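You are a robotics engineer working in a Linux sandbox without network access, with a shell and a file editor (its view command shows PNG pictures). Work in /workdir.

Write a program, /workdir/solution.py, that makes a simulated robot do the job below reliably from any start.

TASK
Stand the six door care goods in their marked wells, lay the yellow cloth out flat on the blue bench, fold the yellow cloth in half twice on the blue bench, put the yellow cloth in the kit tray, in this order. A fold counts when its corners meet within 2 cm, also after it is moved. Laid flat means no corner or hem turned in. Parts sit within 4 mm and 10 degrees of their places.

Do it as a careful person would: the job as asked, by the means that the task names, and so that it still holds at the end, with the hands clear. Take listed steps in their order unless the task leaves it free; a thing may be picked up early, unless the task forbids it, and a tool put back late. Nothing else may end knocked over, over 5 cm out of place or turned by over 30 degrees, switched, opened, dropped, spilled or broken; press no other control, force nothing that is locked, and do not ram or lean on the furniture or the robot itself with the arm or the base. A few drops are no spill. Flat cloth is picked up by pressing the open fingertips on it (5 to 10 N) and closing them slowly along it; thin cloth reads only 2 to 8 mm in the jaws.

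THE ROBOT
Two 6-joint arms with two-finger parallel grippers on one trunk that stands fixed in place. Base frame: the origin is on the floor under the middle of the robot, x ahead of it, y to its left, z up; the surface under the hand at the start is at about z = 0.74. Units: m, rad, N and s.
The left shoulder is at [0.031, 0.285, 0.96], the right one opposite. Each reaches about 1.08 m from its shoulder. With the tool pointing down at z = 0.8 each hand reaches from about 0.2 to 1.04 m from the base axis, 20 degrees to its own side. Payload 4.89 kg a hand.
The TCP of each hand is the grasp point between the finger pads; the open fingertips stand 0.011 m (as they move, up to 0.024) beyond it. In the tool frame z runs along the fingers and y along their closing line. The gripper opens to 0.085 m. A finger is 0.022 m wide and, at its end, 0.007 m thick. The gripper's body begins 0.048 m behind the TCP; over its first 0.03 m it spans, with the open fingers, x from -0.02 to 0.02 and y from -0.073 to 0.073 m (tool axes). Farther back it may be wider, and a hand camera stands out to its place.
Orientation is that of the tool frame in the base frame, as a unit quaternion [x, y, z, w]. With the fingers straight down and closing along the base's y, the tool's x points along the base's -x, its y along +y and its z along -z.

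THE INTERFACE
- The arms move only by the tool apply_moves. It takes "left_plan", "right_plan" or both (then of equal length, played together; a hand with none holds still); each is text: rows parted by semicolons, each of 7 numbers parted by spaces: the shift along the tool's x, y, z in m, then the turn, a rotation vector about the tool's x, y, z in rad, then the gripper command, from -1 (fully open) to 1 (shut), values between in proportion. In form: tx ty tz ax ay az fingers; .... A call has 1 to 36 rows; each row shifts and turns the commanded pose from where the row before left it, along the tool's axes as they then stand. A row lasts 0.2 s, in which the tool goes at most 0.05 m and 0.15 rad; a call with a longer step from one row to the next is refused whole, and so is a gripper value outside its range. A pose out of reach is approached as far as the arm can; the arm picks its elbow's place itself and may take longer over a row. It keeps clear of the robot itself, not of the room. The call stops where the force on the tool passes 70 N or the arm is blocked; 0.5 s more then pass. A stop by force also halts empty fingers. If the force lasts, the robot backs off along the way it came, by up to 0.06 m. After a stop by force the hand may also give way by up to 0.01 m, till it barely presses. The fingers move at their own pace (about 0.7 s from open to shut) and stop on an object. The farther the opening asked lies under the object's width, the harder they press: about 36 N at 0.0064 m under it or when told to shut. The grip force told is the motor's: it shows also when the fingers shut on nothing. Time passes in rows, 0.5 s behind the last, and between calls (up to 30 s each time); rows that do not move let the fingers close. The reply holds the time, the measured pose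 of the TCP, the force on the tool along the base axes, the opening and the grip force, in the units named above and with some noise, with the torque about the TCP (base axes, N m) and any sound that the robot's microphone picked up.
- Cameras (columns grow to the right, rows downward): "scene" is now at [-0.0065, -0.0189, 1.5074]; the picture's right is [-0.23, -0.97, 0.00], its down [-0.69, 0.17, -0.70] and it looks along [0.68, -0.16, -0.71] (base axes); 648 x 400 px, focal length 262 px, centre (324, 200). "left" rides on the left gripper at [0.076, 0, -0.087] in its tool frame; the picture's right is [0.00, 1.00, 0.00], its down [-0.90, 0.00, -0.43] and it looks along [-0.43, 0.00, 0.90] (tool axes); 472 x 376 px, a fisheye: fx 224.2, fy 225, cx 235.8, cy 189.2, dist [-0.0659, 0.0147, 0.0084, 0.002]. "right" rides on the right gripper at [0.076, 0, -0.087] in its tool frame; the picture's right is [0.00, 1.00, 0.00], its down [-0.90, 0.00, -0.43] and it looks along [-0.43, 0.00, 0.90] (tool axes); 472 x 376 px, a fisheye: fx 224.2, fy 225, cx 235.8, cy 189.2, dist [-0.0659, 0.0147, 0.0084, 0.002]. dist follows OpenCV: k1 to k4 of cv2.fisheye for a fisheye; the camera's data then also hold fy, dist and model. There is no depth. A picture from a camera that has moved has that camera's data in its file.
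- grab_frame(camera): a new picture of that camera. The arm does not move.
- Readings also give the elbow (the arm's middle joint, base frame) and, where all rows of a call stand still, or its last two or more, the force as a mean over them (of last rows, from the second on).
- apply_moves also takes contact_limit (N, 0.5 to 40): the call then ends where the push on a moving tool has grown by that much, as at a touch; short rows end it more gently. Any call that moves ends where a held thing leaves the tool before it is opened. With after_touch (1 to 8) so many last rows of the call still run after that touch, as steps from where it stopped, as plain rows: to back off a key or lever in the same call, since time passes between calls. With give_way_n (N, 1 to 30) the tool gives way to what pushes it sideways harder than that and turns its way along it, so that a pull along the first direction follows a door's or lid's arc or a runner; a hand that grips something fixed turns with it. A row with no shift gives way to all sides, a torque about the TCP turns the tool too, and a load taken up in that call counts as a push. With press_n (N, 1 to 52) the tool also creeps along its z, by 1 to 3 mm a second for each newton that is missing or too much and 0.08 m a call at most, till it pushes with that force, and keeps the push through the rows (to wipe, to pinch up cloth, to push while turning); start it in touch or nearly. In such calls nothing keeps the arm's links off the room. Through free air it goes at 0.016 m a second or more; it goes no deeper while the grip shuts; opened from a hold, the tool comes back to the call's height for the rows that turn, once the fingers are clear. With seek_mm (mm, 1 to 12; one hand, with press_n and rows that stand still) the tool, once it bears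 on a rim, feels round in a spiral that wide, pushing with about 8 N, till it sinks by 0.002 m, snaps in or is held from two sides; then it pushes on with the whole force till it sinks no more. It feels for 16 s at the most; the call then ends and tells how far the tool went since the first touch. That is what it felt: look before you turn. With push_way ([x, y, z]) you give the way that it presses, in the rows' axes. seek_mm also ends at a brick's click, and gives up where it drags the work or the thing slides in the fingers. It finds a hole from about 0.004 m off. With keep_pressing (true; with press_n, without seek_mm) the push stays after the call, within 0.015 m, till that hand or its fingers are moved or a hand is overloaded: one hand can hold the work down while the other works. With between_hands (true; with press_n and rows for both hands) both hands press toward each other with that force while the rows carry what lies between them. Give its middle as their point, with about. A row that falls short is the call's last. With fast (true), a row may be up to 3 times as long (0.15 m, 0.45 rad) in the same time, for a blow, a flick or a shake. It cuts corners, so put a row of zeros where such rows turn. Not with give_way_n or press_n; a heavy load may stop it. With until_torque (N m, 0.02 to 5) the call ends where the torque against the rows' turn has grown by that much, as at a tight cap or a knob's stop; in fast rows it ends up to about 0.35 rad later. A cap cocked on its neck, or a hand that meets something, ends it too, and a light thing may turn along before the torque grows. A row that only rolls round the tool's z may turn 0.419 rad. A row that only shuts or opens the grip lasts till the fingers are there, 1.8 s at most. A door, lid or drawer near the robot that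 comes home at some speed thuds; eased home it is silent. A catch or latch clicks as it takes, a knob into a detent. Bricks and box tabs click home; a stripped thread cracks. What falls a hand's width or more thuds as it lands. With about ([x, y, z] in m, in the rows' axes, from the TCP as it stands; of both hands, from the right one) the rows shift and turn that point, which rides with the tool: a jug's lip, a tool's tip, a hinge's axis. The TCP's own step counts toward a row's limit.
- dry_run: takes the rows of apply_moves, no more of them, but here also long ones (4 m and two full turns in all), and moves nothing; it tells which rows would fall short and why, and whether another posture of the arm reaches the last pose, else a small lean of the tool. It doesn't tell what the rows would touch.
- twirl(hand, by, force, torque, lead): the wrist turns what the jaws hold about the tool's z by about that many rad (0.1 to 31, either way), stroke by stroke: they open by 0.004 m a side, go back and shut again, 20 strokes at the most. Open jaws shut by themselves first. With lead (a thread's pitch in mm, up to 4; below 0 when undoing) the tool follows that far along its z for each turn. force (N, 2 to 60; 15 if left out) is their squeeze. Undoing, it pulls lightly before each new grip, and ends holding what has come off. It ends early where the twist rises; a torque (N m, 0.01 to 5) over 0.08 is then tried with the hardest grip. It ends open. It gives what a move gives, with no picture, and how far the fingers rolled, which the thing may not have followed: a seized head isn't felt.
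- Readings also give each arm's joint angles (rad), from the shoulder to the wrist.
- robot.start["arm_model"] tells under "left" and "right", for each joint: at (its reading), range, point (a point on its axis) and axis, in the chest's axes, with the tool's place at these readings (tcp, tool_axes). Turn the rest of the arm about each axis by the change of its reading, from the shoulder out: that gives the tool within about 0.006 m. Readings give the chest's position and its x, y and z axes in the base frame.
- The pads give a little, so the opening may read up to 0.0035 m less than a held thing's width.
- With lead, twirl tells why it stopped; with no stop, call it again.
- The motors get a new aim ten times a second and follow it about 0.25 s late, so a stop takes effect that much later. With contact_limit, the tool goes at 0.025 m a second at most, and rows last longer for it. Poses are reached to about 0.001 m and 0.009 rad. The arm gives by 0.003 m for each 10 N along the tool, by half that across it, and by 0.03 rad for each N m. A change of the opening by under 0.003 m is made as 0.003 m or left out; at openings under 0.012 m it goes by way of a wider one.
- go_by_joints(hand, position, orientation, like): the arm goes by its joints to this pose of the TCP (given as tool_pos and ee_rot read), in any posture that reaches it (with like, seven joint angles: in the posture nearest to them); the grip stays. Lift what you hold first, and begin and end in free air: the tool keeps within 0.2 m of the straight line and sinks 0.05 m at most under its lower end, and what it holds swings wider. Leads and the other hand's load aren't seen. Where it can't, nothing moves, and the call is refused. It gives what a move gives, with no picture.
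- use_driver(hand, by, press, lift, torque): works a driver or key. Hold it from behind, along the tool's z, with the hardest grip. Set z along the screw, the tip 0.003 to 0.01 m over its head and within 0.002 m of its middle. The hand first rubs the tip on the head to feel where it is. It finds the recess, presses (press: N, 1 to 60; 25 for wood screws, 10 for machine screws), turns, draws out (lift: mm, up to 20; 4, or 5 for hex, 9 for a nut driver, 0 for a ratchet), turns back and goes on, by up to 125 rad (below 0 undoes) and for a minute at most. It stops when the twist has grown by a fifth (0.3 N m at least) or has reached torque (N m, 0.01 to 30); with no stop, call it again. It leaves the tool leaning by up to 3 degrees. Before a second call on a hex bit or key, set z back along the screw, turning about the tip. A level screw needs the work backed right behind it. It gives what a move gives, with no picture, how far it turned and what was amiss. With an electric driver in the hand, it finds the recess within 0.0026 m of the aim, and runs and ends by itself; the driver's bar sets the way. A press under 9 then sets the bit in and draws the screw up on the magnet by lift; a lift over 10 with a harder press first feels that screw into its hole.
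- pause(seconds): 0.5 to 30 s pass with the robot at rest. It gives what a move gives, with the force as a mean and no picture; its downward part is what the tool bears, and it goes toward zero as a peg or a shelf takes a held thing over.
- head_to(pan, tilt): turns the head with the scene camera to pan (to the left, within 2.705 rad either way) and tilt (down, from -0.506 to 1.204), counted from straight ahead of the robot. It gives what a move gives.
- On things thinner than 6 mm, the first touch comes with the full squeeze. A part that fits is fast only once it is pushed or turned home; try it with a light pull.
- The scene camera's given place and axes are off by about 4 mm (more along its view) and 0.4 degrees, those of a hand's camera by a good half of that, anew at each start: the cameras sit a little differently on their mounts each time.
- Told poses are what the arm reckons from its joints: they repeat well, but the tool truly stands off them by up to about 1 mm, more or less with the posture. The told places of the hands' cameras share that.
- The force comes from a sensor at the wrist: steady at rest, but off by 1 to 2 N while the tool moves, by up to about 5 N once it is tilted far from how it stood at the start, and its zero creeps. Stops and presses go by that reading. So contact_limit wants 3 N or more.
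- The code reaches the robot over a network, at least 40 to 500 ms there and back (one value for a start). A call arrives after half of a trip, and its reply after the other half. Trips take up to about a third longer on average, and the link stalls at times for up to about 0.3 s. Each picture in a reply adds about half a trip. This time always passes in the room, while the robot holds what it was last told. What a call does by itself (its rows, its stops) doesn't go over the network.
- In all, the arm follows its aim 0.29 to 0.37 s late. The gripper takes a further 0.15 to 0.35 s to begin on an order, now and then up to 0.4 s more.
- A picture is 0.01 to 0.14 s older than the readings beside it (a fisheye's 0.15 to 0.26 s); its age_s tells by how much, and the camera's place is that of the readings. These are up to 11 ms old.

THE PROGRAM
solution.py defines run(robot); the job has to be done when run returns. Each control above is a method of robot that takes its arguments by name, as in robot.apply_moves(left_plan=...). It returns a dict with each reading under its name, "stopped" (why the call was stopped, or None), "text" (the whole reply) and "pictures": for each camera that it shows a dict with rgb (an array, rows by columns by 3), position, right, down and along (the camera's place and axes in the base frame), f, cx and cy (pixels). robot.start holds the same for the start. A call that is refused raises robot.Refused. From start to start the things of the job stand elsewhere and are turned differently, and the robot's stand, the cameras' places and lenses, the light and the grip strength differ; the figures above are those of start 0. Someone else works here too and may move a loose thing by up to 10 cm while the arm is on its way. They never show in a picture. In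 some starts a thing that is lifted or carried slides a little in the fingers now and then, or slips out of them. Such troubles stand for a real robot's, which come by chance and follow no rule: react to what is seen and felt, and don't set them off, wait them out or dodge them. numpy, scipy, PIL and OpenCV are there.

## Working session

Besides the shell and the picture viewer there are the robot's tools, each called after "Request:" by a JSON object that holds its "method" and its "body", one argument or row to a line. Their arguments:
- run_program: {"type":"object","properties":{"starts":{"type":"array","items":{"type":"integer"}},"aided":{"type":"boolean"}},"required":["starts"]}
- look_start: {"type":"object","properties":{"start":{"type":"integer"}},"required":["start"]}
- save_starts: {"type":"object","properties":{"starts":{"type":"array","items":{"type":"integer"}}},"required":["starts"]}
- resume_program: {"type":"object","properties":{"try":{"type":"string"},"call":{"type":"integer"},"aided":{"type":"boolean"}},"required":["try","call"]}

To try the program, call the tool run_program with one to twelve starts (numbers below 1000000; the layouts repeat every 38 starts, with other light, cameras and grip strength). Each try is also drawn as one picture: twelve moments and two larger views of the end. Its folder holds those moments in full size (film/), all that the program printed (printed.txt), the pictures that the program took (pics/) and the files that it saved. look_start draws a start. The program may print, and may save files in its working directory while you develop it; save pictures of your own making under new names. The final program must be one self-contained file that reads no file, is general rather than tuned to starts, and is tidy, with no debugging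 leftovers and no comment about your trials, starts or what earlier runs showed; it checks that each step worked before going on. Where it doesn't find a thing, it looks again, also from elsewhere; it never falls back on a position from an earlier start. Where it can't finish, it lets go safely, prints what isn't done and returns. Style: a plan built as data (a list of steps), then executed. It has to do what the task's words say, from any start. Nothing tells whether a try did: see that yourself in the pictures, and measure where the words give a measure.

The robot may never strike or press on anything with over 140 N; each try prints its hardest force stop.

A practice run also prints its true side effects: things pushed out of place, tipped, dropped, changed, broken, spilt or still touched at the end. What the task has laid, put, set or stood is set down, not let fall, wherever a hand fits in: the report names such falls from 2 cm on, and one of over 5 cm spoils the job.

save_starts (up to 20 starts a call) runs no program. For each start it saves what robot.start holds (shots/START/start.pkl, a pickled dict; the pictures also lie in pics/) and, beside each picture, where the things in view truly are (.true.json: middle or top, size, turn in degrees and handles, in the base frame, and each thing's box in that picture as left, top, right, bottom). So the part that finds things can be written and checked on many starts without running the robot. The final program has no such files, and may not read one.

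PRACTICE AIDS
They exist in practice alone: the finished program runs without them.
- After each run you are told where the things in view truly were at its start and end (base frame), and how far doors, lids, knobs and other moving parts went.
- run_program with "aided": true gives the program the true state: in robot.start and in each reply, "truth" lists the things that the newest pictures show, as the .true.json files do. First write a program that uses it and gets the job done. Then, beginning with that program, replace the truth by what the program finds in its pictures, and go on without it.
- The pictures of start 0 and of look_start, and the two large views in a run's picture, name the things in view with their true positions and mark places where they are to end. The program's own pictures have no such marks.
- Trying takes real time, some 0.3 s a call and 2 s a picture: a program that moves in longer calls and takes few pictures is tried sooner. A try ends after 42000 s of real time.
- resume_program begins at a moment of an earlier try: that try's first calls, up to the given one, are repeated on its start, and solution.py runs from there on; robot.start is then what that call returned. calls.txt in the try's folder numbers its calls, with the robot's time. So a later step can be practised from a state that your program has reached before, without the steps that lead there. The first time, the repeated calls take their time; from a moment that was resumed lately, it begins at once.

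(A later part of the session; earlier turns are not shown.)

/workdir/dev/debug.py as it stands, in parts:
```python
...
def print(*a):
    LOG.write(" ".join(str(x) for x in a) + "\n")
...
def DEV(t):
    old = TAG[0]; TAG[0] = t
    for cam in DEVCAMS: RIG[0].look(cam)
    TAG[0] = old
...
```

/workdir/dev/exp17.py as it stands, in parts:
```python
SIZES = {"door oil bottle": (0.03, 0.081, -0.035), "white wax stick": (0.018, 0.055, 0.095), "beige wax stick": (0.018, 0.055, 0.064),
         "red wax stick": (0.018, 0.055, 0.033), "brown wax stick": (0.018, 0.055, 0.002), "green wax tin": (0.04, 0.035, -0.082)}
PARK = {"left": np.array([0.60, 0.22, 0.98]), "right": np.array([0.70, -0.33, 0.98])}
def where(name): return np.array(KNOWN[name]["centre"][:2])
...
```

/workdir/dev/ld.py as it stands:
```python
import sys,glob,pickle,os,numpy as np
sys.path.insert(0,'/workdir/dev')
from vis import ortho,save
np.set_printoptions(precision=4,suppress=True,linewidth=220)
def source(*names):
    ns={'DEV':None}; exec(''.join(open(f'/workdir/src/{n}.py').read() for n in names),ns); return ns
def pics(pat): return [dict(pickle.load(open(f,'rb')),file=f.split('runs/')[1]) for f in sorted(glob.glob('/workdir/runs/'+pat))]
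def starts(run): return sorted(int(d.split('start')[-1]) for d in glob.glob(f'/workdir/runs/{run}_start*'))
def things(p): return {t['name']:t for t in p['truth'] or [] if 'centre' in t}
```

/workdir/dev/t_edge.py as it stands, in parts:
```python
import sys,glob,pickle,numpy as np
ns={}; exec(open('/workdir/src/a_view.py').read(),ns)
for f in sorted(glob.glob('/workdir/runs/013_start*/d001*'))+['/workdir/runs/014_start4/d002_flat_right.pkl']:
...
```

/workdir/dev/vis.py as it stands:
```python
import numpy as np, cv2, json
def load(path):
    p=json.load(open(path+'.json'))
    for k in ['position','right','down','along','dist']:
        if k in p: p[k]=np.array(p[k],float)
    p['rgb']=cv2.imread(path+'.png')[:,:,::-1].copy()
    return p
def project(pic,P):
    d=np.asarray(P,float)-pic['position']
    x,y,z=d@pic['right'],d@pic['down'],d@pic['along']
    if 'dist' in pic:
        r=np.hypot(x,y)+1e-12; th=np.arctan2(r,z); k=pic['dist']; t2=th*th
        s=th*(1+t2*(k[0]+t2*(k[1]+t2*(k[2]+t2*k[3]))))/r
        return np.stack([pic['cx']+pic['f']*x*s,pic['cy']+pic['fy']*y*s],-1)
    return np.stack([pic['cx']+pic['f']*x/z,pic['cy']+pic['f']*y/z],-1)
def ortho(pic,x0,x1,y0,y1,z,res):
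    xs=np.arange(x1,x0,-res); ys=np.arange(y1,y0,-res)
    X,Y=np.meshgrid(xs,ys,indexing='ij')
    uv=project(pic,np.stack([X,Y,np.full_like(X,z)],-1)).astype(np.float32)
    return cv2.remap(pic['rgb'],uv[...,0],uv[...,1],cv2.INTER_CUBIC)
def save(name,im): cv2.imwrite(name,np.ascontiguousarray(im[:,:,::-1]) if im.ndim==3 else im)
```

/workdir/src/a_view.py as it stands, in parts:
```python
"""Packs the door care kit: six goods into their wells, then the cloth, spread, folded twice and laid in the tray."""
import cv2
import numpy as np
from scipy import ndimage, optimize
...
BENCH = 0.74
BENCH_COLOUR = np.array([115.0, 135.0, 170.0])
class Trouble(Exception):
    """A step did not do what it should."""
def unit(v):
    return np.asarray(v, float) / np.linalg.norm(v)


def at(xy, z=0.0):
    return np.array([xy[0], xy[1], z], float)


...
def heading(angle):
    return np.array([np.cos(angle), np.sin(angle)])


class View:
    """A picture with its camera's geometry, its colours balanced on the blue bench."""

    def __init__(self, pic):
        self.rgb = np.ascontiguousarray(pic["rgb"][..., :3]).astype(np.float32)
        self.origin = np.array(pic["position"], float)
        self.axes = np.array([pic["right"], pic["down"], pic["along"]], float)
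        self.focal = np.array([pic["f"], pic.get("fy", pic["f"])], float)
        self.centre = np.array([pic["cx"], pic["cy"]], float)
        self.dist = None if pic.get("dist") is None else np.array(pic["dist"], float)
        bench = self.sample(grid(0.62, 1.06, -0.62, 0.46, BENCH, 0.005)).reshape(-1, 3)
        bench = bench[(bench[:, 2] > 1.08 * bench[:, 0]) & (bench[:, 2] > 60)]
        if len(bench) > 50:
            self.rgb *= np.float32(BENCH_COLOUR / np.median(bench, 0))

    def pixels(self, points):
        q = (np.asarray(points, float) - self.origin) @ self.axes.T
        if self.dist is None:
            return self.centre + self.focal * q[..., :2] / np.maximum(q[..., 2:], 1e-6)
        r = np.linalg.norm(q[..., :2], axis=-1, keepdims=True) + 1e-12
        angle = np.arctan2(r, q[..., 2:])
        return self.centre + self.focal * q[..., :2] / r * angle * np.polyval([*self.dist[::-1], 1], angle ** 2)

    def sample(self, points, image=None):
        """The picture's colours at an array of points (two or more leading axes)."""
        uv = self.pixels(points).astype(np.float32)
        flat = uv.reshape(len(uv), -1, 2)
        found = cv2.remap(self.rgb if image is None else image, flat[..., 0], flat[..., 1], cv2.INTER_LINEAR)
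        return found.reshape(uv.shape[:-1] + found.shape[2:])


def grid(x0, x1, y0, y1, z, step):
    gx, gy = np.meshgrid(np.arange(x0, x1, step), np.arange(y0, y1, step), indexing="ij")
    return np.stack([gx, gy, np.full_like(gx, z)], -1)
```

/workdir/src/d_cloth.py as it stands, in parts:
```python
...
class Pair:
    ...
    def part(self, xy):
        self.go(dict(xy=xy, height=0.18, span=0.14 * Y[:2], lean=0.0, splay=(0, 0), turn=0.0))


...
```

```bash
cd /workdir
python - <<'EOF'
s=open('/workdir/src/a_view.py').read()
old=s[s.index('class View:'):s.index('    def pixels(')]
new='''class View:
    """A picture with its camera's geometry, its colours balanced on the blue bench."""

    def __init__(self, pic, mount=np.zeros(6)):
        self.rgb = np.ascontiguousarray(pic["rgb"][..., :3]).astype(np.float32)
        self.told = np.array(pic["position"], float), np.array([pic["right"], pic["down"], pic["along"]], float)
        self.origin, self.axes = self.mounted(mount)
        self.focal = np.array([pic["f"], pic.get("fy", pic["f"])], float)
        self.centre = np.array([pic["cx"], pic["cy"]], float)
        self.dist = None if pic.get("dist") is None else np.array(pic["dist"], float)
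        bench = self.sample(grid(0.62, 1.06, -0.62, 0.46, BENCH, 0.005)).reshape(-1, 3)
        bench = bench[(bench[:, 2] > 1.08 * bench[:, 0]) & (bench[:, 2] > 60)]
        if len(bench) > 50:
            usual, unclipped = np.median(bench, 0), bench[bench[:, 2] < 245]
            if usual[2] > 240 and len(unclipped) > 20:
                usual = np.median(unclipped / unclipped[:, :1], 0) * usual[0]
            self.rgb *= np.float32(BENCH_COLOUR / usual)

    def mounted(self, mount):
        """The camera's place and axes where it sits off its told ones by this shift and turn."""
        origin, axes = self.told
        return origin + mount[:3] @ axes, Rot.from_rotvec(mount[3:]).as_matrix() @ axes

'''
s=s.replace(old,new)
open('/workdir/src/a_view.py','w').write(s)
EOF
cat > src/c_find.py <<'EOF'


@dataclass(frozen=True)
class Good:
    name: str
    radius: float
    height: float
    body: float                 # height of the part with the full radius
    cap: float                  # radius of the cap or label on its top
    tint: tuple                 # log of red and of blue over green
    mark: tuple                 # the same for the mark beside its well


def stick(colour, tint):
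    return Good(colour + " wax stick", 0.009, 0.055, 0.055, 0.0, tint, tint)


GOODS = (stick("white", (-0.02, 0.03)), stick("beige", (0.16, -0.29)), stick("red", (0.75, -0.05)), stick("brown", (0.28, -0.09)),
         Good("door oil bottle", 0.015, 0.081, 0.053, 0.0095, (0.55, -0.85), (0.47, -0.7)),
         Good("green wax tin", 0.02, 0.035, 0.035, 0.0175, (-0.42, -0.08), (-0.48, -0.3)))


def tint(colours):
    logs = np.log(colours + 8)
    return logs[..., ::2] - logs[..., 1:2]


def ring(angles):
    return np.stack([np.cos(angles), np.sin(angles), np.zeros_like(angles)], -1)


def standing_outline(good, feet, eye):
    """Points on the edges that a good shows to the eye when it stands at these feet, and their outward directions."""
    toward = (eye - feet)[:, None, :]
    facing = np.arctan2(toward[..., 1], toward[..., 0])
    graze = np.arccos(np.minimum(1, good.radius / (np.hypot(toward[..., 0], toward[..., 1]) + 1e-9)))
    spread, rise = np.linspace(-1, 1, 7), np.linspace(0.15, 0.85, 5) * good.body
    parts = [(facing + graze * spread, good.radius, 0 * spread), (facing + graze + 0 * rise, good.radius, rise),
             (facing - graze + 0 * rise, good.radius, rise),
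             (facing + np.pi + (np.pi - graze) * spread, good.radius, good.body + 0 * spread)]
    if good.cap:
        around = np.arange(12) * np.pi / 6
        parts.append((facing + around, good.cap, good.height + 0 * around))
    points = [feet[:, None] + ring(angles) * radius + Z * heights[:, None] for angles, radius, heights in parts]
    return np.concatenate(points, 1), ring(np.concatenate([part[0] for part in parts], 1))


def likeness(view, good, points, outward):
    """From 0 to 1 for each row of outline points: how clear an edge runs there, with the good's colour inside it."""
    inner, outer = (view.sample(points + depth * outward) for depth in (-0.002, 0.002))
    edge = np.minimum(np.linalg.norm(np.log(inner + 8) - np.log(outer + 8), axis=-1) / 0.25, 1)
    off = (tint(inner) - good.tint) / (0.1 + 0.2 * np.abs(good.tint))
    colour = np.exp(-0.5 * np.sum(off ** 2, -1)) * (inner[..., 1] > 70 * (abs(good.tint[0]) < 0.1))
    return edge.mean(1) ** 2 * np.minimum(colour.mean(1) / (0.3 if good.cap else 0.6), 1)


def edge_offsets(view, points, outward):
    """How far outside each of these points the nearest edge runs, and how strong it is."""
    depths = np.linspace(-0.0022, 0.0022, 23)
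    profiles = np.sqrt(view.sample(points[:, None] + depths[:, None] * outward[:, None]))
    slopes = np.linalg.norm(np.gradient(profiles, axis=1), axis=-1) + 1e-6
    weights = slopes ** 4
    return weights @ depths / weights.sum(1), slopes.max(1)


def best_shift(offsets, strength, effects):
    """The changes, each with its effect on the offsets, that explain most of them."""
    weights = base = np.minimum(strength / np.median(strength), 1)
    for _ in range(6):
        changes = np.linalg.lstsq(effects * weights[:, None], offsets * weights, rcond=None)[0]
        weights = base / np.hypot(1, (effects @ changes - offsets) / 0.0003)
    return changes


def find_standing(view, good, feet):
    """The likeliest of these feet for the good, made exact, and its likeness."""
    feet = feet[view.shows(feet + good.height / 2 * Z)]
    scores = np.concatenate([[0]] + [likeness(view, good, *standing_outline(good, feet[k:k + 20000], view.origin))
                                     for k in range(0, len(feet), 20000)])
    if scores.max() == 0:
        return None, 0
    foot = feet[np.argmax(scores) - 1]
    for _ in range(4):
        (points,), (outward,) = standing_outline(good, foot[None], view.origin)
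        if good.cap > good.radius / 1.25:
            points, outward = points[-12:], outward[-12:]
        foot = foot + at(best_shift(*edge_offsets(view, points, outward), outward + Z))
    return foot, likeness(view, good, *standing_outline(good, foot[None], view.origin))[0]
EOF
python - <<'EOF'
s=open('/workdir/src/a_view.py').read()
s=s.replace('import cv2\n','from dataclasses import dataclass\n\nimport cv2\n')
s=s.replace('''    def sample(self''','''    def shows(self, points):
        """Which points lie in the picture, clear of its round border and of the gripper."""
        u, v = np.moveaxis(self.pixels(points) - self.centre, -1, 0)
        return (v > 12 - self.centre[1]) & (np.hypot(u, v) < 215) & (v < np.where(abs(u) < 60, 110, 25))

    def sample(self''')
open('/workdir/src/a_view.py','w').write(s)
EOF
cat > /tmp/t3.py <<'EOF'
import sys,time; sys.path.insert(0,'/workdir/dev')
from ld import *
from multiprocessing import Pool
globals().update(source('a_view','c_find'))
def one(s):
    out=[]; all_={}
    for p in pics(f'021_start{s}/d001*')+pics(f'021_start{s}/d*_cal*left*'): all_.update(things(p))
    for p in pics(f'021_start{s}/d*_cal[0-5]_left*'):
        v=View(p); t0=time.time()
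        for g in GOODS:
            c=np.array(all_[g.name]['centre']); feet=grid(.61,.88,-.02,.6,BENCH,.0025).reshape(-1,3)
            f,q=find_standing(v,g,feet); vis=v.shows(c)
            far=np.linalg.norm(feet[:,:2]-c[:2],axis=1)>0.03
            f2,q2=find_standing(v,g,feet[far])
            e=(f-c)[:2]*1000 if f is not None else np.array([999,999])
            out.append((s,p['file'][-13:-9],g.name.split()[0],bool(vis),q,q2,*e,np.linalg.norm((v.origin-c)[:2])))
    return out
if __name__=='__main__':
    t=time.time(); R=sum(Pool(6).map(one,starts('021')),[]); print(time.time()-t); pickle.dump(R,open('/tmp/R.pkl','wb'))
    for n in ('white','beige','red','brown','door','green'):
        a=[r for r in R if r[2]==n and r[3]]; ok=[r for r in a if np.hypot(r[6],r[7])<10]
        print(n,len(a),len(ok),'q true pct',np.percentile([r[4] for r in ok],[0,5,20,50]).round(2),'false q',np.percentile([r[5] for r in R if r[2]==n],[50,80,95,100]).round(2))
        print('   wrong',[(r[0],r[1],round(float(r[4]),2),round(float(r[8]),2)) for r in a if r not in ok])
EOF
nproc; python /tmp/t3.py
```

```text
2
145.36170315742493
white 65 60 q true pct [0.75 0.81 0.87 0.96] false q [0.35 0.65 0.86 1.  ]
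   wrong [(0, 'cal3', 1.0, 0.26), (18, 'cal0', 0.93, 0.11), (18, 'cal3', 0.75, 0.05), (18, 'cal5', 1.0, 0.17), (30, 'cal3', 0.45, 0.07)]
beige 64 63 q true pct [0.3  0.48 0.84 1.  ] false q [0.26 0.35 0.39 0.52]
   wrong [(18, 'cal5', 0.01, 0.29)]
red 53 52 q true pct [0.16 0.24 0.52 0.86] false q [0.09 0.14 0.35 0.41]
   wrong [(22, 'cal3', 0.41, 0.29)]
brown 55 42 q true pct [0.39 0.46 0.55 0.73] false q [0.54 0.66 0.75 0.82]
   wrong [(0, 'cal3', 0.48, 0.06), (17, 'cal5', 0.68, 0.2), (18, 'cal0', 0.34, 0.29), (18, 'cal5', 0.29, 0.33), (19, 'cal5', 0.77, 0.18), (20, 'cal1', 0.75, 0.12), (22, 'cal0', 0.54, 0.08), (22, 'cal1', 0.63, 0.14), (22, 'cal3', 0.46, 0.19), (22, 'cal4', 0.65, 0.05), (24, 'cal0', 0.64, 0.16), (28, 'cal0', 0.6, 0.3), (28, 'cal5', 0.5, 0.33)]
door 65 20 q true pct [0.14 0.15 0.22 0.35] false q [0.23 0.31 0.38 0.54]
   wrong [(0, 'cal0', 0.33, 0.14), (0, 'cal4', 0.34, 0.15), (0, 'cal5', 0.54, 0.21), (5, 'cal0', 0.22, 0.19), (5, 'cal1', 0.41, 0.13), (5, 'cal2', 0.3, 0.12), (5, 'cal4', 0.34, 0.12), (5, 'cal5', 0.42, 0.15), (15, 'cal0', 0.2, 0.2), (15, 'cal1', 0.39, 0.23), (15, 'cal2', 0.36, 0.19), (15, 'cal3', 0.39, 0.29), (17, 'cal0', 0.32, 0.15), (17, 'cal3', 0.26, 0.15), (17, 'cal5', 0.39, 0.13), (18, 'cal0', 0.2, 0.1), (18, 'cal1', 0.19, 0.14), (18, 'cal2', 0.21, 0.1), (18, 'cal3', 0.15, 0.19), (18, 'cal4', 0.41, 0.05), (19, 'cal0', 0.34, 0.23), (19, 'cal1', 0.44, 0.13), (19, 'cal3', 0.32, 0.14), (19, 'cal4', 0.32, 0.21), (19, 'cal5', 0.47, 0.27), (20, 'cal0', 0.33, 0.23), (20, 'cal1', 0.33, 0.25), (20, 'cal5', 0.39, 0.12), (22, 'cal0', 0.3, 0.16), (22, 'cal1', 0.31, 0.08), (22, 'cal3', 0.3, 0.15), (24, 'cal1', 0.38, 0.11), (24, 'cal2', 0.31, 0.07), (24, 'cal3', 0.52, 0.14), (28, 'cal0', 0.35, 0.18), (28, 'cal2', 0.4, 0.1), (28, 'cal5', 0.39, 0.2),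 (30, 'cal0', 0.25, 0.2), (30, 'cal1', 0.3, 0.1), (30, 'cal2', 0.43, 0.12), (30, 'cal3', 0.21, 0.15), (30, 'cal4', 0.31, 0.16), (30, 'cal5', 0.32, 0.21), (33, 'cal4', 0.37, 0.11), (33, 'cal5', 0.35, 0.16)]
green 66 66 q true pct [0.47 0.5  0.67 0.88] false q [0.09 0.16 0.41 0.59]
   wrong []
```

```bash
cd /workdir && cat > /tmp/t4.py <<'EOF'
import sys,time; sys.path.insert(0,'/workdir/dev')
from ld import *
globals().update(source('a_view','c_find'))
ims=[]
for pat,n in (('021_start24/d008*',4),('021_start24/d023*',4),('021_start15/d016*',4),('021_start17/d008*',4),('021_start24/d016*',5),('021_start30/d019*',5),('021_start24/d030*',0),('021_start22/d008*',3),('021_start22/d010*',3),('021_start18/d008*',0),('021_start30/d008*',0),('021_start18/d002*',0)):
    p=pics(pat)[0]; v=View(p); g=GOODS[n]; c=at(things(p)[g.name]['centre'],BENCH)
    P,_=standing_outline(g,c[None],v.origin); uv=v.pixels(P[0]); m=uv.mean(0).astype(int); m=np.maximum(m,45); K=3.4
    im=cv2.resize(np.clip(v.rgb,0,255).astype(np.uint8)[m[1]-45:m[1]+45,m[0]-45:m[0]+45],None,fx=K,fy=K,interpolation=cv2.INTER_CUBIC)
    for q in (uv-m+45.5)*K: cv2.circle(im,tuple(q.astype(int)),1,(255,0,255),-1)
    ims.append(im)
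    if n==4:
        to=unit(at((v.origin-c)[:2])); S=v.sample(np.array([[c+Z*z+to*0.015 for z in np.arange(0.002,0.075,0.006)]]))[0]; print(np.c_[S.round(),tint(S).round(2)].tolist())
save('/workdir/pics/m.png',np.vstack([np.hstack(ims[:6]),np.hstack(ims[6:])]))
EOF
python /tmp/t4.py | sed -E 's/([0-9]\.[0-9]{2})[0-9]*/\1/g; s/\.0,/,/g' | head -2
```

```text
[[61, 41, 35, 0.34, -0.14], [75, 45, 33, 0.43, -0.27], [80, 54, 42, 0.34, -0.20], [120, 112, 111, 0.05, -0.00], [70, 66, 62, 0.05, -0.05], [81, 76, 75, 0.07, -0.00], [117, 115, 115, 0.01, 0.0], [117, 95, 84, 0.18, -0.10], [109, 65, 35, 0.47, -0.51], [132, 77, 35, 0.5, -0.68], [124, 71, 29, 0.51, -0.75], [110, 63, 28, 0.51, -0.67], [46, 32, 23, 0.31, -0.23]]
[[76, 71, 81, 0.05, 0.11], [83, 55, 46, 0.37, -0.15], [91, 57, 43, 0.40, -0.25], [91, 66, 51, 0.30, -0.21], [139, 131, 123, 0.05, -0.05], [115, 109, 101, 0.05, -0.07], [143, 138, 128, 0.03, -0.07], [150, 143, 131, 0.05, -0.07], [112, 75, 56, 0.37, -0.25], [119, 67, 34, 0.52, -0.57], [131, 71, 29, 0.56, -0.75], [130, 72, 29, 0.54, -0.76], [126, 69, 28, 0.55, -0.75]]
```

View /workdir/pics/m.png

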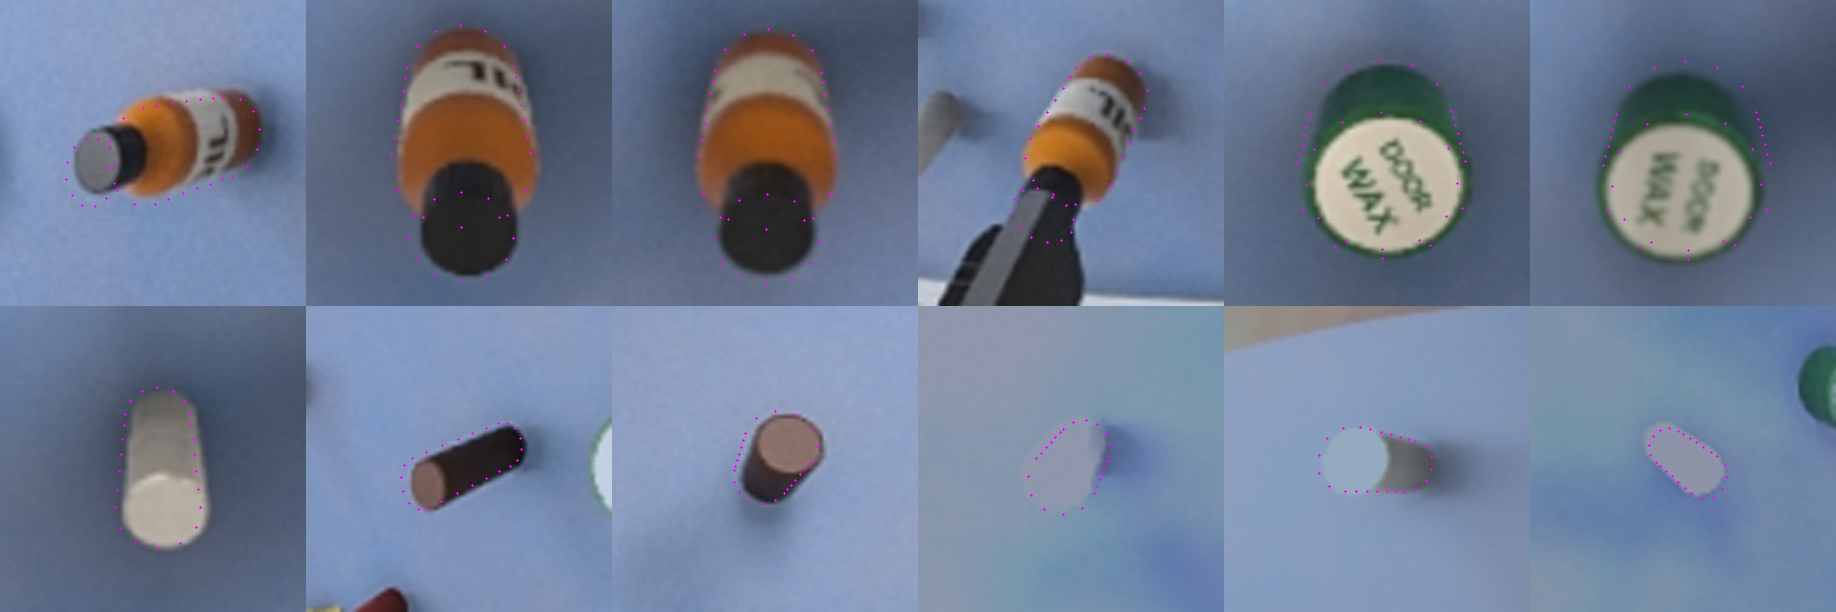

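```bash
cd /workdir && cat > /tmp/t5.py <<'EOF'
import sys,time; sys.path.insert(0,'/workdir/dev')
from ld import *
globals().update(source('a_view','c_find'))
rows={}
for s in starts('021'):
    for p in pics(f'021_start{s}/d*_cal*')+pics(f'021_start{s}/d*_hover*'):
        v=View(p); bal=v.rgb.copy(); rawi=p['rgb'][...,:3].astype(np.float32)
        grey=rawi[335:372,170:300].reshape(-1,3).mean(0); grip=rawi*np.float32(grey.mean()/grey)
        rows.setdefault('grey',[]).append([np.r_[tint(grey),grey[1]]]*3)
        def add(k,P):
            c=[np.median(v.sample(P,im).reshape(-1,3),0) for im in (rawi,bal,grip)]
            if c[0].max()<250: rows.setdefault(k,[]).append([np.r_[tint(x),x[1]] for x in c])
        for n,t in things(p).items():
            if 'size' not in t or t['size'][0]>0.05: continue
            c=np.array(t['centre']); h=t['size'][2]; r=t['size'][0]/2; d=np.linalg.norm((v.origin-c)[:2])
            if d>0.2 or not v.shows(c): continue
            n=n.split()[0]; to=unit(at((v.origin-c)[:2]))
            add(n+' top',np.array([[at(c[:2]+0.003*heading(a),0.74+h) for a in range(6)]]))
            if d>0.07: add(n+' side',np.array([[at(c[:2],0.74+h*f)+r*to for f in ((.6,.65,.7) if n=='door' else (.3,.4,.5,.6))]]))
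            add('bench',np.array([[at(c[:2]+0.045*heading(a),0.74) for a in range(6)]]))
for k,a in sorted(rows.items()):
    a=np.array(a); print(k.ljust(11),len(a),*[f"| {np.median(a[:,i,0]):5.2f} {np.median(a[:,i,1]):5.2f} sd {a[:,i,0].std():.3f} {a[:,i,1].std():.3f} G {np.percentile(a[:,i,2],[2,50,98]).round()}" for i in range(3)])
EOF
python /tmp/t5.py
```

```text
beige side  58 |  0.24 -0.39 sd 0.041 0.079 G [ 64. 120. 173.] |  0.19 -0.35 sd 0.035 0.076 G [ 67. 108. 142.] |  0.15 -0.35 sd 0.043 0.083 G [ 67. 122. 178.]
beige top   35 |  0.22 -0.41 sd 0.061 0.061 G [ 98. 186. 228.] |  0.18 -0.35 sd 0.073 0.070 G [113. 175. 218.] |  0.13 -0.37 sd 0.075 0.072 G [101. 188. 233.]
bench       388 | -0.09  0.14 sd 0.041 0.037 G [ 85. 144. 200.] | -0.14  0.22 sd 0.025 0.020 G [100. 128. 156.] | -0.18  0.19 sd 0.037 0.034 G [ 89. 146. 203.]
brown side  41 |  0.33 -0.12 sd 0.070 0.059 G [28. 46. 69.] |  0.29 -0.06 sd 0.063 0.056 G [28. 39. 49.] |  0.26 -0.10 sd 0.066 0.064 G [28. 47. 70.]
brown top   53 |  0.35 -0.18 sd 0.060 0.049 G [ 54.  77. 116.] |  0.30 -0.12 sd 0.051 0.041 G [ 50.  66. 104.] |  0.26 -0.15 sd 0.056 0.049 G [ 55.  79. 120.]
door side   58 |  0.51 -0.69 sd 0.148 0.264 G [ 67. 118. 173.] |  0.45 -0.61 sd 0.149 0.269 G [ 65.  97. 185.] |  0.38 -0.64 sd 0.151 0.274 G [ 68. 120. 178.]
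door top    70 |  0.04 -0.03 sd 0.044 0.039 G [ 37.  70. 198.] |  0.00  0.04 sd 0.025 0.029 G [ 36.  60. 128.] | -0.03  0.02 sd 0.028 0.029 G [ 37.  71. 198.]
green side  57 | -0.40 -0.12 sd 0.133 0.108 G [ 36.  67. 150.] | -0.45 -0.07 sd 0.120 0.095 G [38. 60. 91.] | -0.50 -0.09 sd 0.120 0.105 G [ 36.  69. 152.]
green top   38 | -0.02 -0.12 sd 0.037 0.050 G [134. 233. 248.] | -0.07 -0.04 sd 0.047 0.057 G [156. 217. 256.] | -0.10 -0.04 sd 0.035 0.058 G [139. 236. 252.]
grey        214 |  0.08 -0.05 sd 0.047 0.044 G [20. 28. 53.] |  0.08 -0.05 sd 0.047 0.044 G [20. 28. 53.] |  0.08 -0.05 sd 0.047 0.044 G [20. 28. 53.]
red side    49 |  0.89 -0.10 sd 0.102 0.059 G [27. 44. 72.] |  0.81 -0.03 sd 0.098 0.057 G [29. 40. 54.] |  0.79 -0.05 sd 0.102 0.065 G [28. 45. 74.]
red top     52 |  0.89 -0.19 sd 0.093 0.045 G [ 40.  82. 114.] |  0.82 -0.13 sd 0.095 0.046 G [ 40.  77. 109.] |  0.78 -0.14 sd 0.092 0.052 G [ 41.  83. 115.]
white side  51 |  0.04 -0.08 sd 0.035 0.035 G [102. 157. 225.] |  0.00  0.00 sd 0.017 0.022 G [ 94. 144. 189.] | -0.04 -0.01 sd 0.034 0.031 G [103. 159. 231.]
white top   26 |  0.04 -0.08 sd 0.026 0.041 G [141. 228. 247.] | -0.01 -0.00 sd 0.035 0.047 G [151. 221. 261.] | -0.05 -0.03 sd 0.042 0.053 G [144. 234. 253.]
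```

```bash
cd /workdir && python - <<'EOF'
s=open('/workdir/src/a_view.py').read()
old=s[s.index('        bench = bench[(bench'):s.index('    def mounted')]
new='''        bench = bench[(bench[:, 2] > 1.08 * bench[:, 0]) & (bench[:, 2] > 60)]
        if len(bench) > 50:
            usual = np.median(bench, 0)
            self.rgb *= np.float32(BENCH_COLOUR / usual if usual[2] < 235 else 0.75)

'''
s=s.replace(old,new)
open('/workdir/src/a_view.py','w').write(s)
EOF
cat > src/c_find.py <<'EOF'


@dataclass(frozen=True)
class Good:
    name: str
    colour: str
    radius: float
    height: float
    body: float         # the height of its part with the full radius
    cap: float = 0.0    # the radius of the cap or label on its top


GOODS = [Good(colour + " wax stick", colour, 0.009, 0.055, 0.055) for colour in ("white", "beige", "red", "brown")] + [
    Good("door oil bottle", "orange", 0.015, 0.081, 0.051, 0.009), Good("green wax tin", "green", 0.02, 0.035, 0.035, 0.0175)]
COLOURS = {"white": (175, 175, 176), "beige": (165, 135, 92), "red": (135, 55, 50), "brown": (75, 54, 48),
           "orange": (160, 92, 38), "green": (42, 72, 64), "blue": (110, 128, 161), "black": (48, 48, 50), "yellow": (200, 175, 55)}
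BLOCK = BENCH + 0.022
TRAY_FLOOR = BENCH + 0.006
WELLS = np.array([(0.105, y) for y in (0.095, 0.064, 0.033, 0.002, -0.035, -0.082)])


def colour_gaps(rgb):
    """How far each colour is from each of the named ones; lightness counts little."""
    logs = np.log(rgb + 8)[..., None, :] - np.log(np.float32([*COLOURS.values()]) + 8)
    light = logs.mean(-1, keepdims=True)
    return np.linalg.norm(logs - 0.88 * light, axis=-1)


def is_coloured(rgb, name):
    return colour_gaps(rgb).argmin(-1) == list(COLOURS).index(name)


def ring(angles):
    return np.stack([np.cos(angles), np.sin(angles), np.zeros_like(angles)], -1)


def standing_outline(good, feet, eye):
    """Points on the edges that a good shows to the eye when it stands at these feet, and their outward directions."""
    toward = (eye - feet)[:, None, :]
    facing = np.arctan2(toward[..., 1], toward[..., 0])
    graze = np.arccos(np.minimum(1, good.radius / (np.hypot(toward[..., 0], toward[..., 1]) + 1e-9)))
    spread, rise = np.linspace(-1, 1, 7), np.linspace(0.15, 0.85, 5) * good.body
    parts = [(facing + graze * spread, good.radius, 0 * spread), (facing + graze + 0 * rise, good.radius, rise),
             (facing - graze + 0 * rise, good.radius, rise),
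             (facing + np.pi + (np.pi - graze) * spread, good.radius, good.body + 0 * spread)]
    if good.cap:
        around = np.arange(12) * np.pi / 6
        parts.append((facing + around, good.cap, good.height + 0 * around))
    points = [feet[:, None] + ring(angles) * radius + Z * heights[:, None] for angles, radius, heights in parts]
    return np.concatenate(points, 1), ring(np.concatenate([part[0] for part in parts], 1))


def likeness(view, good, points, outward):
    """From 0 to 1 for each row of outline points: how clear an edge runs there, with the good's colour inside it alone."""
    inner, outer = (view.sample(points + depth * outward) for depth in (-0.002, 0.002))
    edge = np.minimum(np.linalg.norm(np.log(inner + 8) - np.log(outer + 8), axis=-1) / 0.25, 1).mean(1)
    within, beyond = (is_coloured(view.sample(points[:, :24] + depth * outward[:, :24]), good.colour).mean(1) for depth in (-0.003, 0.005))
    return edge ** 2 * np.minimum(within / (0.3 if good.cap else 0.7), 1) * (1 - 0.7 * beyond)


def best_shift(view, points, outward):
    """The level shift that lays a round outline on the edges next to it."""
    depths = np.linspace(-0.0022, 0.0022, 23)
    profiles = np.sqrt(view.sample(points[:, None] + depths[:, None] * outward[:, None]))
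    slopes = np.linalg.norm(np.gradient(profiles, axis=1), axis=-1) + 1e-6
    offsets = slopes ** 4 @ depths / np.sum(slopes ** 4, 1)
    weights = strength = np.minimum(slopes.max(1) / np.median(slopes.max(1)), 1)
    for _ in range(6):
        shift = np.linalg.lstsq((outward + Z) * weights[:, None], offsets * weights, rcond=None)[0]
        weights = strength / np.hypot(1, ((outward + Z) @ shift - offsets) / 0.0003)
    return at(shift)


def find_standing(view, good, feet):
    """The likeliest of these feet for the good, made exact, and its likeness."""
    middles = feet + good.body / 2 * Z
    feet = feet[view.shows(middles) & (view.sample(middles[:, None], view.near(good))[:, 0] > 0)]
    if not len(feet):
        return None, 0
    foot = feet[np.argmax(likeness(view, good, *standing_outline(good, feet, view.origin)))]
    for _ in range(4):
        (points,), (outward,) = standing_outline(good, foot[None], view.origin)
        first = 24 * (good.cap > 0.8 * good.radius)
        foot = foot + best_shift(view, points[first:], outward[first:])
    return foot, likeness(view, good, *standing_outline(good, foot[None], view.origin))[0]


def find_tray(view):
    """The tray's middle and its turn."""
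    plane = grid(0.61, 1.07, -0.66, 0.15, BLOCK + 0.004, 0.002)
    r, g, b = np.moveaxis(view.sample(plane), -1, 0)
    labels, count = ndimage.label(ndimage.binary_opening(ndimage.binary_closing((r > 1.1 * g) & (r > 1.3 * b) & (b > 0.45 * g), iterations=2), iterations=8))
    if count:
        wood = labels == 1 + np.argmax(np.bincount(labels.ravel())[1:])
        middle, sides, degrees = cv2.minAreaRect(np.float32(plane[wood][:, :2]))
        if np.allclose(sorted(sides), (0.226, 0.27), atol=0.015):
            return np.array(middle), np.radians((degrees + 90 * (sides[0] < sides[1]) + 90) % 180 - 90)
    raise Trouble("the tray is not in view")


def find_well(view, good, guess):
    """The exact middle of the good's empty well near this place, or None."""
    outward, radius = ring(np.arange(32) * np.pi / 16), good.radius + 0.0006
    middles = grid(guess[0] - 0.012, guess[0] + 0.012, guess[1] - 0.012, guess[1] + 0.012, BLOCK, 0.001).reshape(-1, 1, 3)
    inner, outer = (np.log(view.sample(middles + (radius + depth) * outward).sum(-1) + 24) for depth in (-0.0012, 0.0012))
    scores = np.clip((outer - inner) / 0.2, -1, 1).mean(1)
    middle = middles[np.argmax(scores), 0]
    for _ in range(3):
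        middle = middle + best_shift(view, middle + radius * outward, outward)
    if DEV: find_well.score = scores.max()
    return middle if scores.max() > 0.6 and view.shows(middle) else None


def fit_mount(sightings):
    """The shift and turn of a hand's camera with which its views agree best. A sighting is (view, name, point)."""
    def misses(mount):
        places = {}
        for view, name, point in sightings:
            origin, axes = view.mounted(mount)
            ray = view.axes @ (point - view.origin) @ axes
            places.setdefault(name, []).append(origin + ray * (point[2] - origin[2]) / ray[2])
        gaps = np.concatenate([(np.array(seen) - np.mean(seen, 0))[:, :2].ravel() for seen in places.values()])
        return np.concatenate([gaps / 0.0005, mount / np.repeat([0.003, 0.006], 3)])

    return optimize.least_squares(misses, np.zeros(6), loss="soft_l1", x_scale=0.001).x
EOF
python - <<'EOF'
s=open('/workdir/src/c_find.py').read()
s=s.replace("view.near(good))[:, 0] > 0)]","zone)[:, 0] > 0)]").replace('''    middles = feet + good.body / 2 * Z
''','''    middles = feet + good.body / 2 * Z
    zone = cv2.dilate(np.uint8(is_coloured(view.rgb, good.colour)), np.ones((41, 41) if good.cap else (3, 3)))
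''')
open('/workdir/src/c_find.py','w').write(s)
EOF
cat > /tmp/t6.py <<'EOF'
import sys,time; sys.path.insert(0,'/workdir/dev')
from ld import *
ns=source('a_view','c_find'); ns['DEV']=1; globals().update(ns)
M={}; W=[]
for s in starts('021'):
    P=pics(f'021_start{s}/d*_cal*right*'); true=np.array(things(P[0])['kit tray']['centre'][:2])
    tr=[]
    for k in (0,1,5):
        try: m,a=find_tray(View(P[k])); tr.append(f"{np.round((m-true)*1000)}{np.degrees(a):.1f}")
        except Trouble: tr.append('none')
    S=[]; sc=[]
    for k,p in enumerate(P[:6]):
        v=View(p)
        for g,w in zip(GOODS,WELLS):
            c=find_well(v,g,true+w); sc.append(find_well.score)
            if c is not None: S.append((v,(g.name),c,k))
    res=[]
    for use in ((0,1,2,3,4,5),(0,2,3,4),(1,2,4),(2,4,0)):
        mount=fit_mount([x[:3] for x in S if x[3] in use]); M.setdefault(s,mount)
        E=np.array([[(lambda c:np.full(2,np.nan) if c is None else c[:2]-true-w)(find_well(View(P[k],mount),g,true+w)) for g,w in zip(GOODS,WELLS)] for k in (2,3,4)])*1000
        res.append(f"{np.nanmean(E[0],0).round(1)} sd{np.nanstd(E,0).mean():.2f}")
        if len(use)==6: W.append(np.nanmean(E,0)-np.nanmean(E,(0,1)))
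    print(s,*tr,len(S),'sc',np.percentile(sc,[0,10]).round(2),(M[s]*1000).round(1),*res)
print(np.mean(W,0).round(2).T,np.std(W,0).round(2).T)
pickle.dump(M,open('/tmp/MR.pkl','wb'))
EOF
python /tmp/t6.py
```

```text
0 [-3.  1.]0.0 [-3.  2.]0.0 [-1. -2.]0.0 36 sc [0.99 1.  ] [-1.4 -0.4 -1.2  1.  -1.5 -5.5] [ 0.3 -1. ] sd0.11 [ 0.2 -0.9] sd0.12 [ 0.2 -1. ] sd0.12 [ 0.2 -0.9] sd0.13
5 [-0. -1.]0.0 [1. 2.]0.0 [-0.  0.]0.0 36 sc [1. 1.] [ 0.2 -1.6 -2.8  3.9 -1.4 -1.4] [ 1.5 -1.2] sd0.09 [ 1.4 -1.2] sd0.10 [ 1.4 -1.2] sd0.09 [ 1.4 -1.1] sd0.11
15 [-3.  1.]0.0 [-1. -0.]0.0 [-1.  3.]0.0 36 sc [0.92 0.99] [ 0.3  0.6  0.2  2.8  1.  -0.7] [ 0.8 -0.3] sd0.14 [ 0.8 -0.3] sd0.13 [ 0.7 -0.3] sd0.14 [ 0.8 -0.2] sd0.14
17 [-4. -2.]0.0 [-0.  1.]0.0 [-4.  2.]0.0 36 sc [0.98 1.  ] [ 1.1 -0.2  1.9  3.6 -4.   1.8] [-0.1 -0.9] sd0.10 [ 0.  -0.8] sd0.10 [-0.1 -0.9] sd0.10 [ 0.  -0.8] sd0.11
18 [0. 0.]0.0 [ 1. -1.]0.0 [-0. -0.]0.0 32 sc [0. 1.] [-1.2 -0.7  1.1 -0.7 -2.2  3.5] [ 0.9 -2.1] sd0.11 [ 0.9 -2.5] sd0.09 [ 1.2 -2.5] sd0.11 [ 1.3 -2. ] sd0.17
19 [-3. -0.]0.0 [ 0. -0.]0.0 [-1.  3.]0.0 36 sc [0.99 1.  ] [-0.8 -0.1  5.2  2.8 -3.4 -3.1] [ 1.3 -0.3] sd0.08 [ 1.4 -0.2] sd0.07 [ 1.2 -0.3] sd0.07 [ 1.4 -0.2] sd0.08
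20 [-4. -1.]0.0 [-1. -3.]0.0 [-2.  1.]0.0 36 sc [0.99 1.  ] [ 0.2  1.2  1.6  3.7 -1.6 -0.2] [ 0.8 -2.4] sd0.08 [ 0.9 -2.4] sd0.08 [ 0.8 -2.4] sd0.08 [ 1.  -2.4] sd0.08
22 [-1. -4.]0.0 [2. 0.]0.0 [-4. -3.]0.0 36 sc [0.98 1.  ] [ 1.3 -2.7  0.   5.5 -4.9  1.5] [ 1.2 -2.1] sd0.10 [ 1.2 -2.1] sd0.11 [ 1.1 -2.2] sd0.10 [ 1.2 -2.1] sd0.12
24 [-2.  2.]0.0 [-3.  2.]0.0 [-1.  0.]0.0 36 sc [1. 1.] [-1.4 -0.9 -0.1  1.3 -2.6  3.3] [ 0.5 -0.8] sd0.15 [ 0.5 -0.8] sd0.14 [ 0.3 -0.9] sd0.14 [ 0.4 -0.8] sd0.15
28 [ 2. -2.]0.0 [ 2. -0.]0.0 [-2. -3.]0.0 33 sc [1. 1.] [-0.1 -2.9  2.4  1.4 -5.4  4.5] [ 1.8 -2.4] sd0.13 [ 2.  -2.2] sd0.13 [ 1.6 -3. ] sd0.12 [ 2.3 -2. ] sd0.15
30 none none none 35 sc [0.89 0.96] [ 2.3 -1.6 -0.4 -0.1  5.3 -8.6] [ 2.3 -0.1] sd0.10 [ 2.3 -0.1] sd0.10 [ 2.2 -0. ] sd0.08 [ 2.3 -0. ] sd0.12
33 [-3. -4.]0.0 [ 2. -0.]0.0 [-4. -1.]0.0 36 sc [0.95 1.  ] [ 1.2 -1.8  2.2  5.2 -6.4 -0.9] [ 0.7 -2.2] sd0.16 [ 0.8 -2.1] sd0.15 [ 0.6 -2.2] sd0.15 [ 0.8 -2. ] sd0.16
[[ 0.08  0.01  0.01  0.03 -0.02 -0.12]
 [ 0.14  0.03 -0.01 -0.05 -0.04 -0.03]] [[0.19 0.13 0.07 0.05 0.13 0.23]
 [0.2  0.13 0.05 0.04 0.1  0.17]]
```

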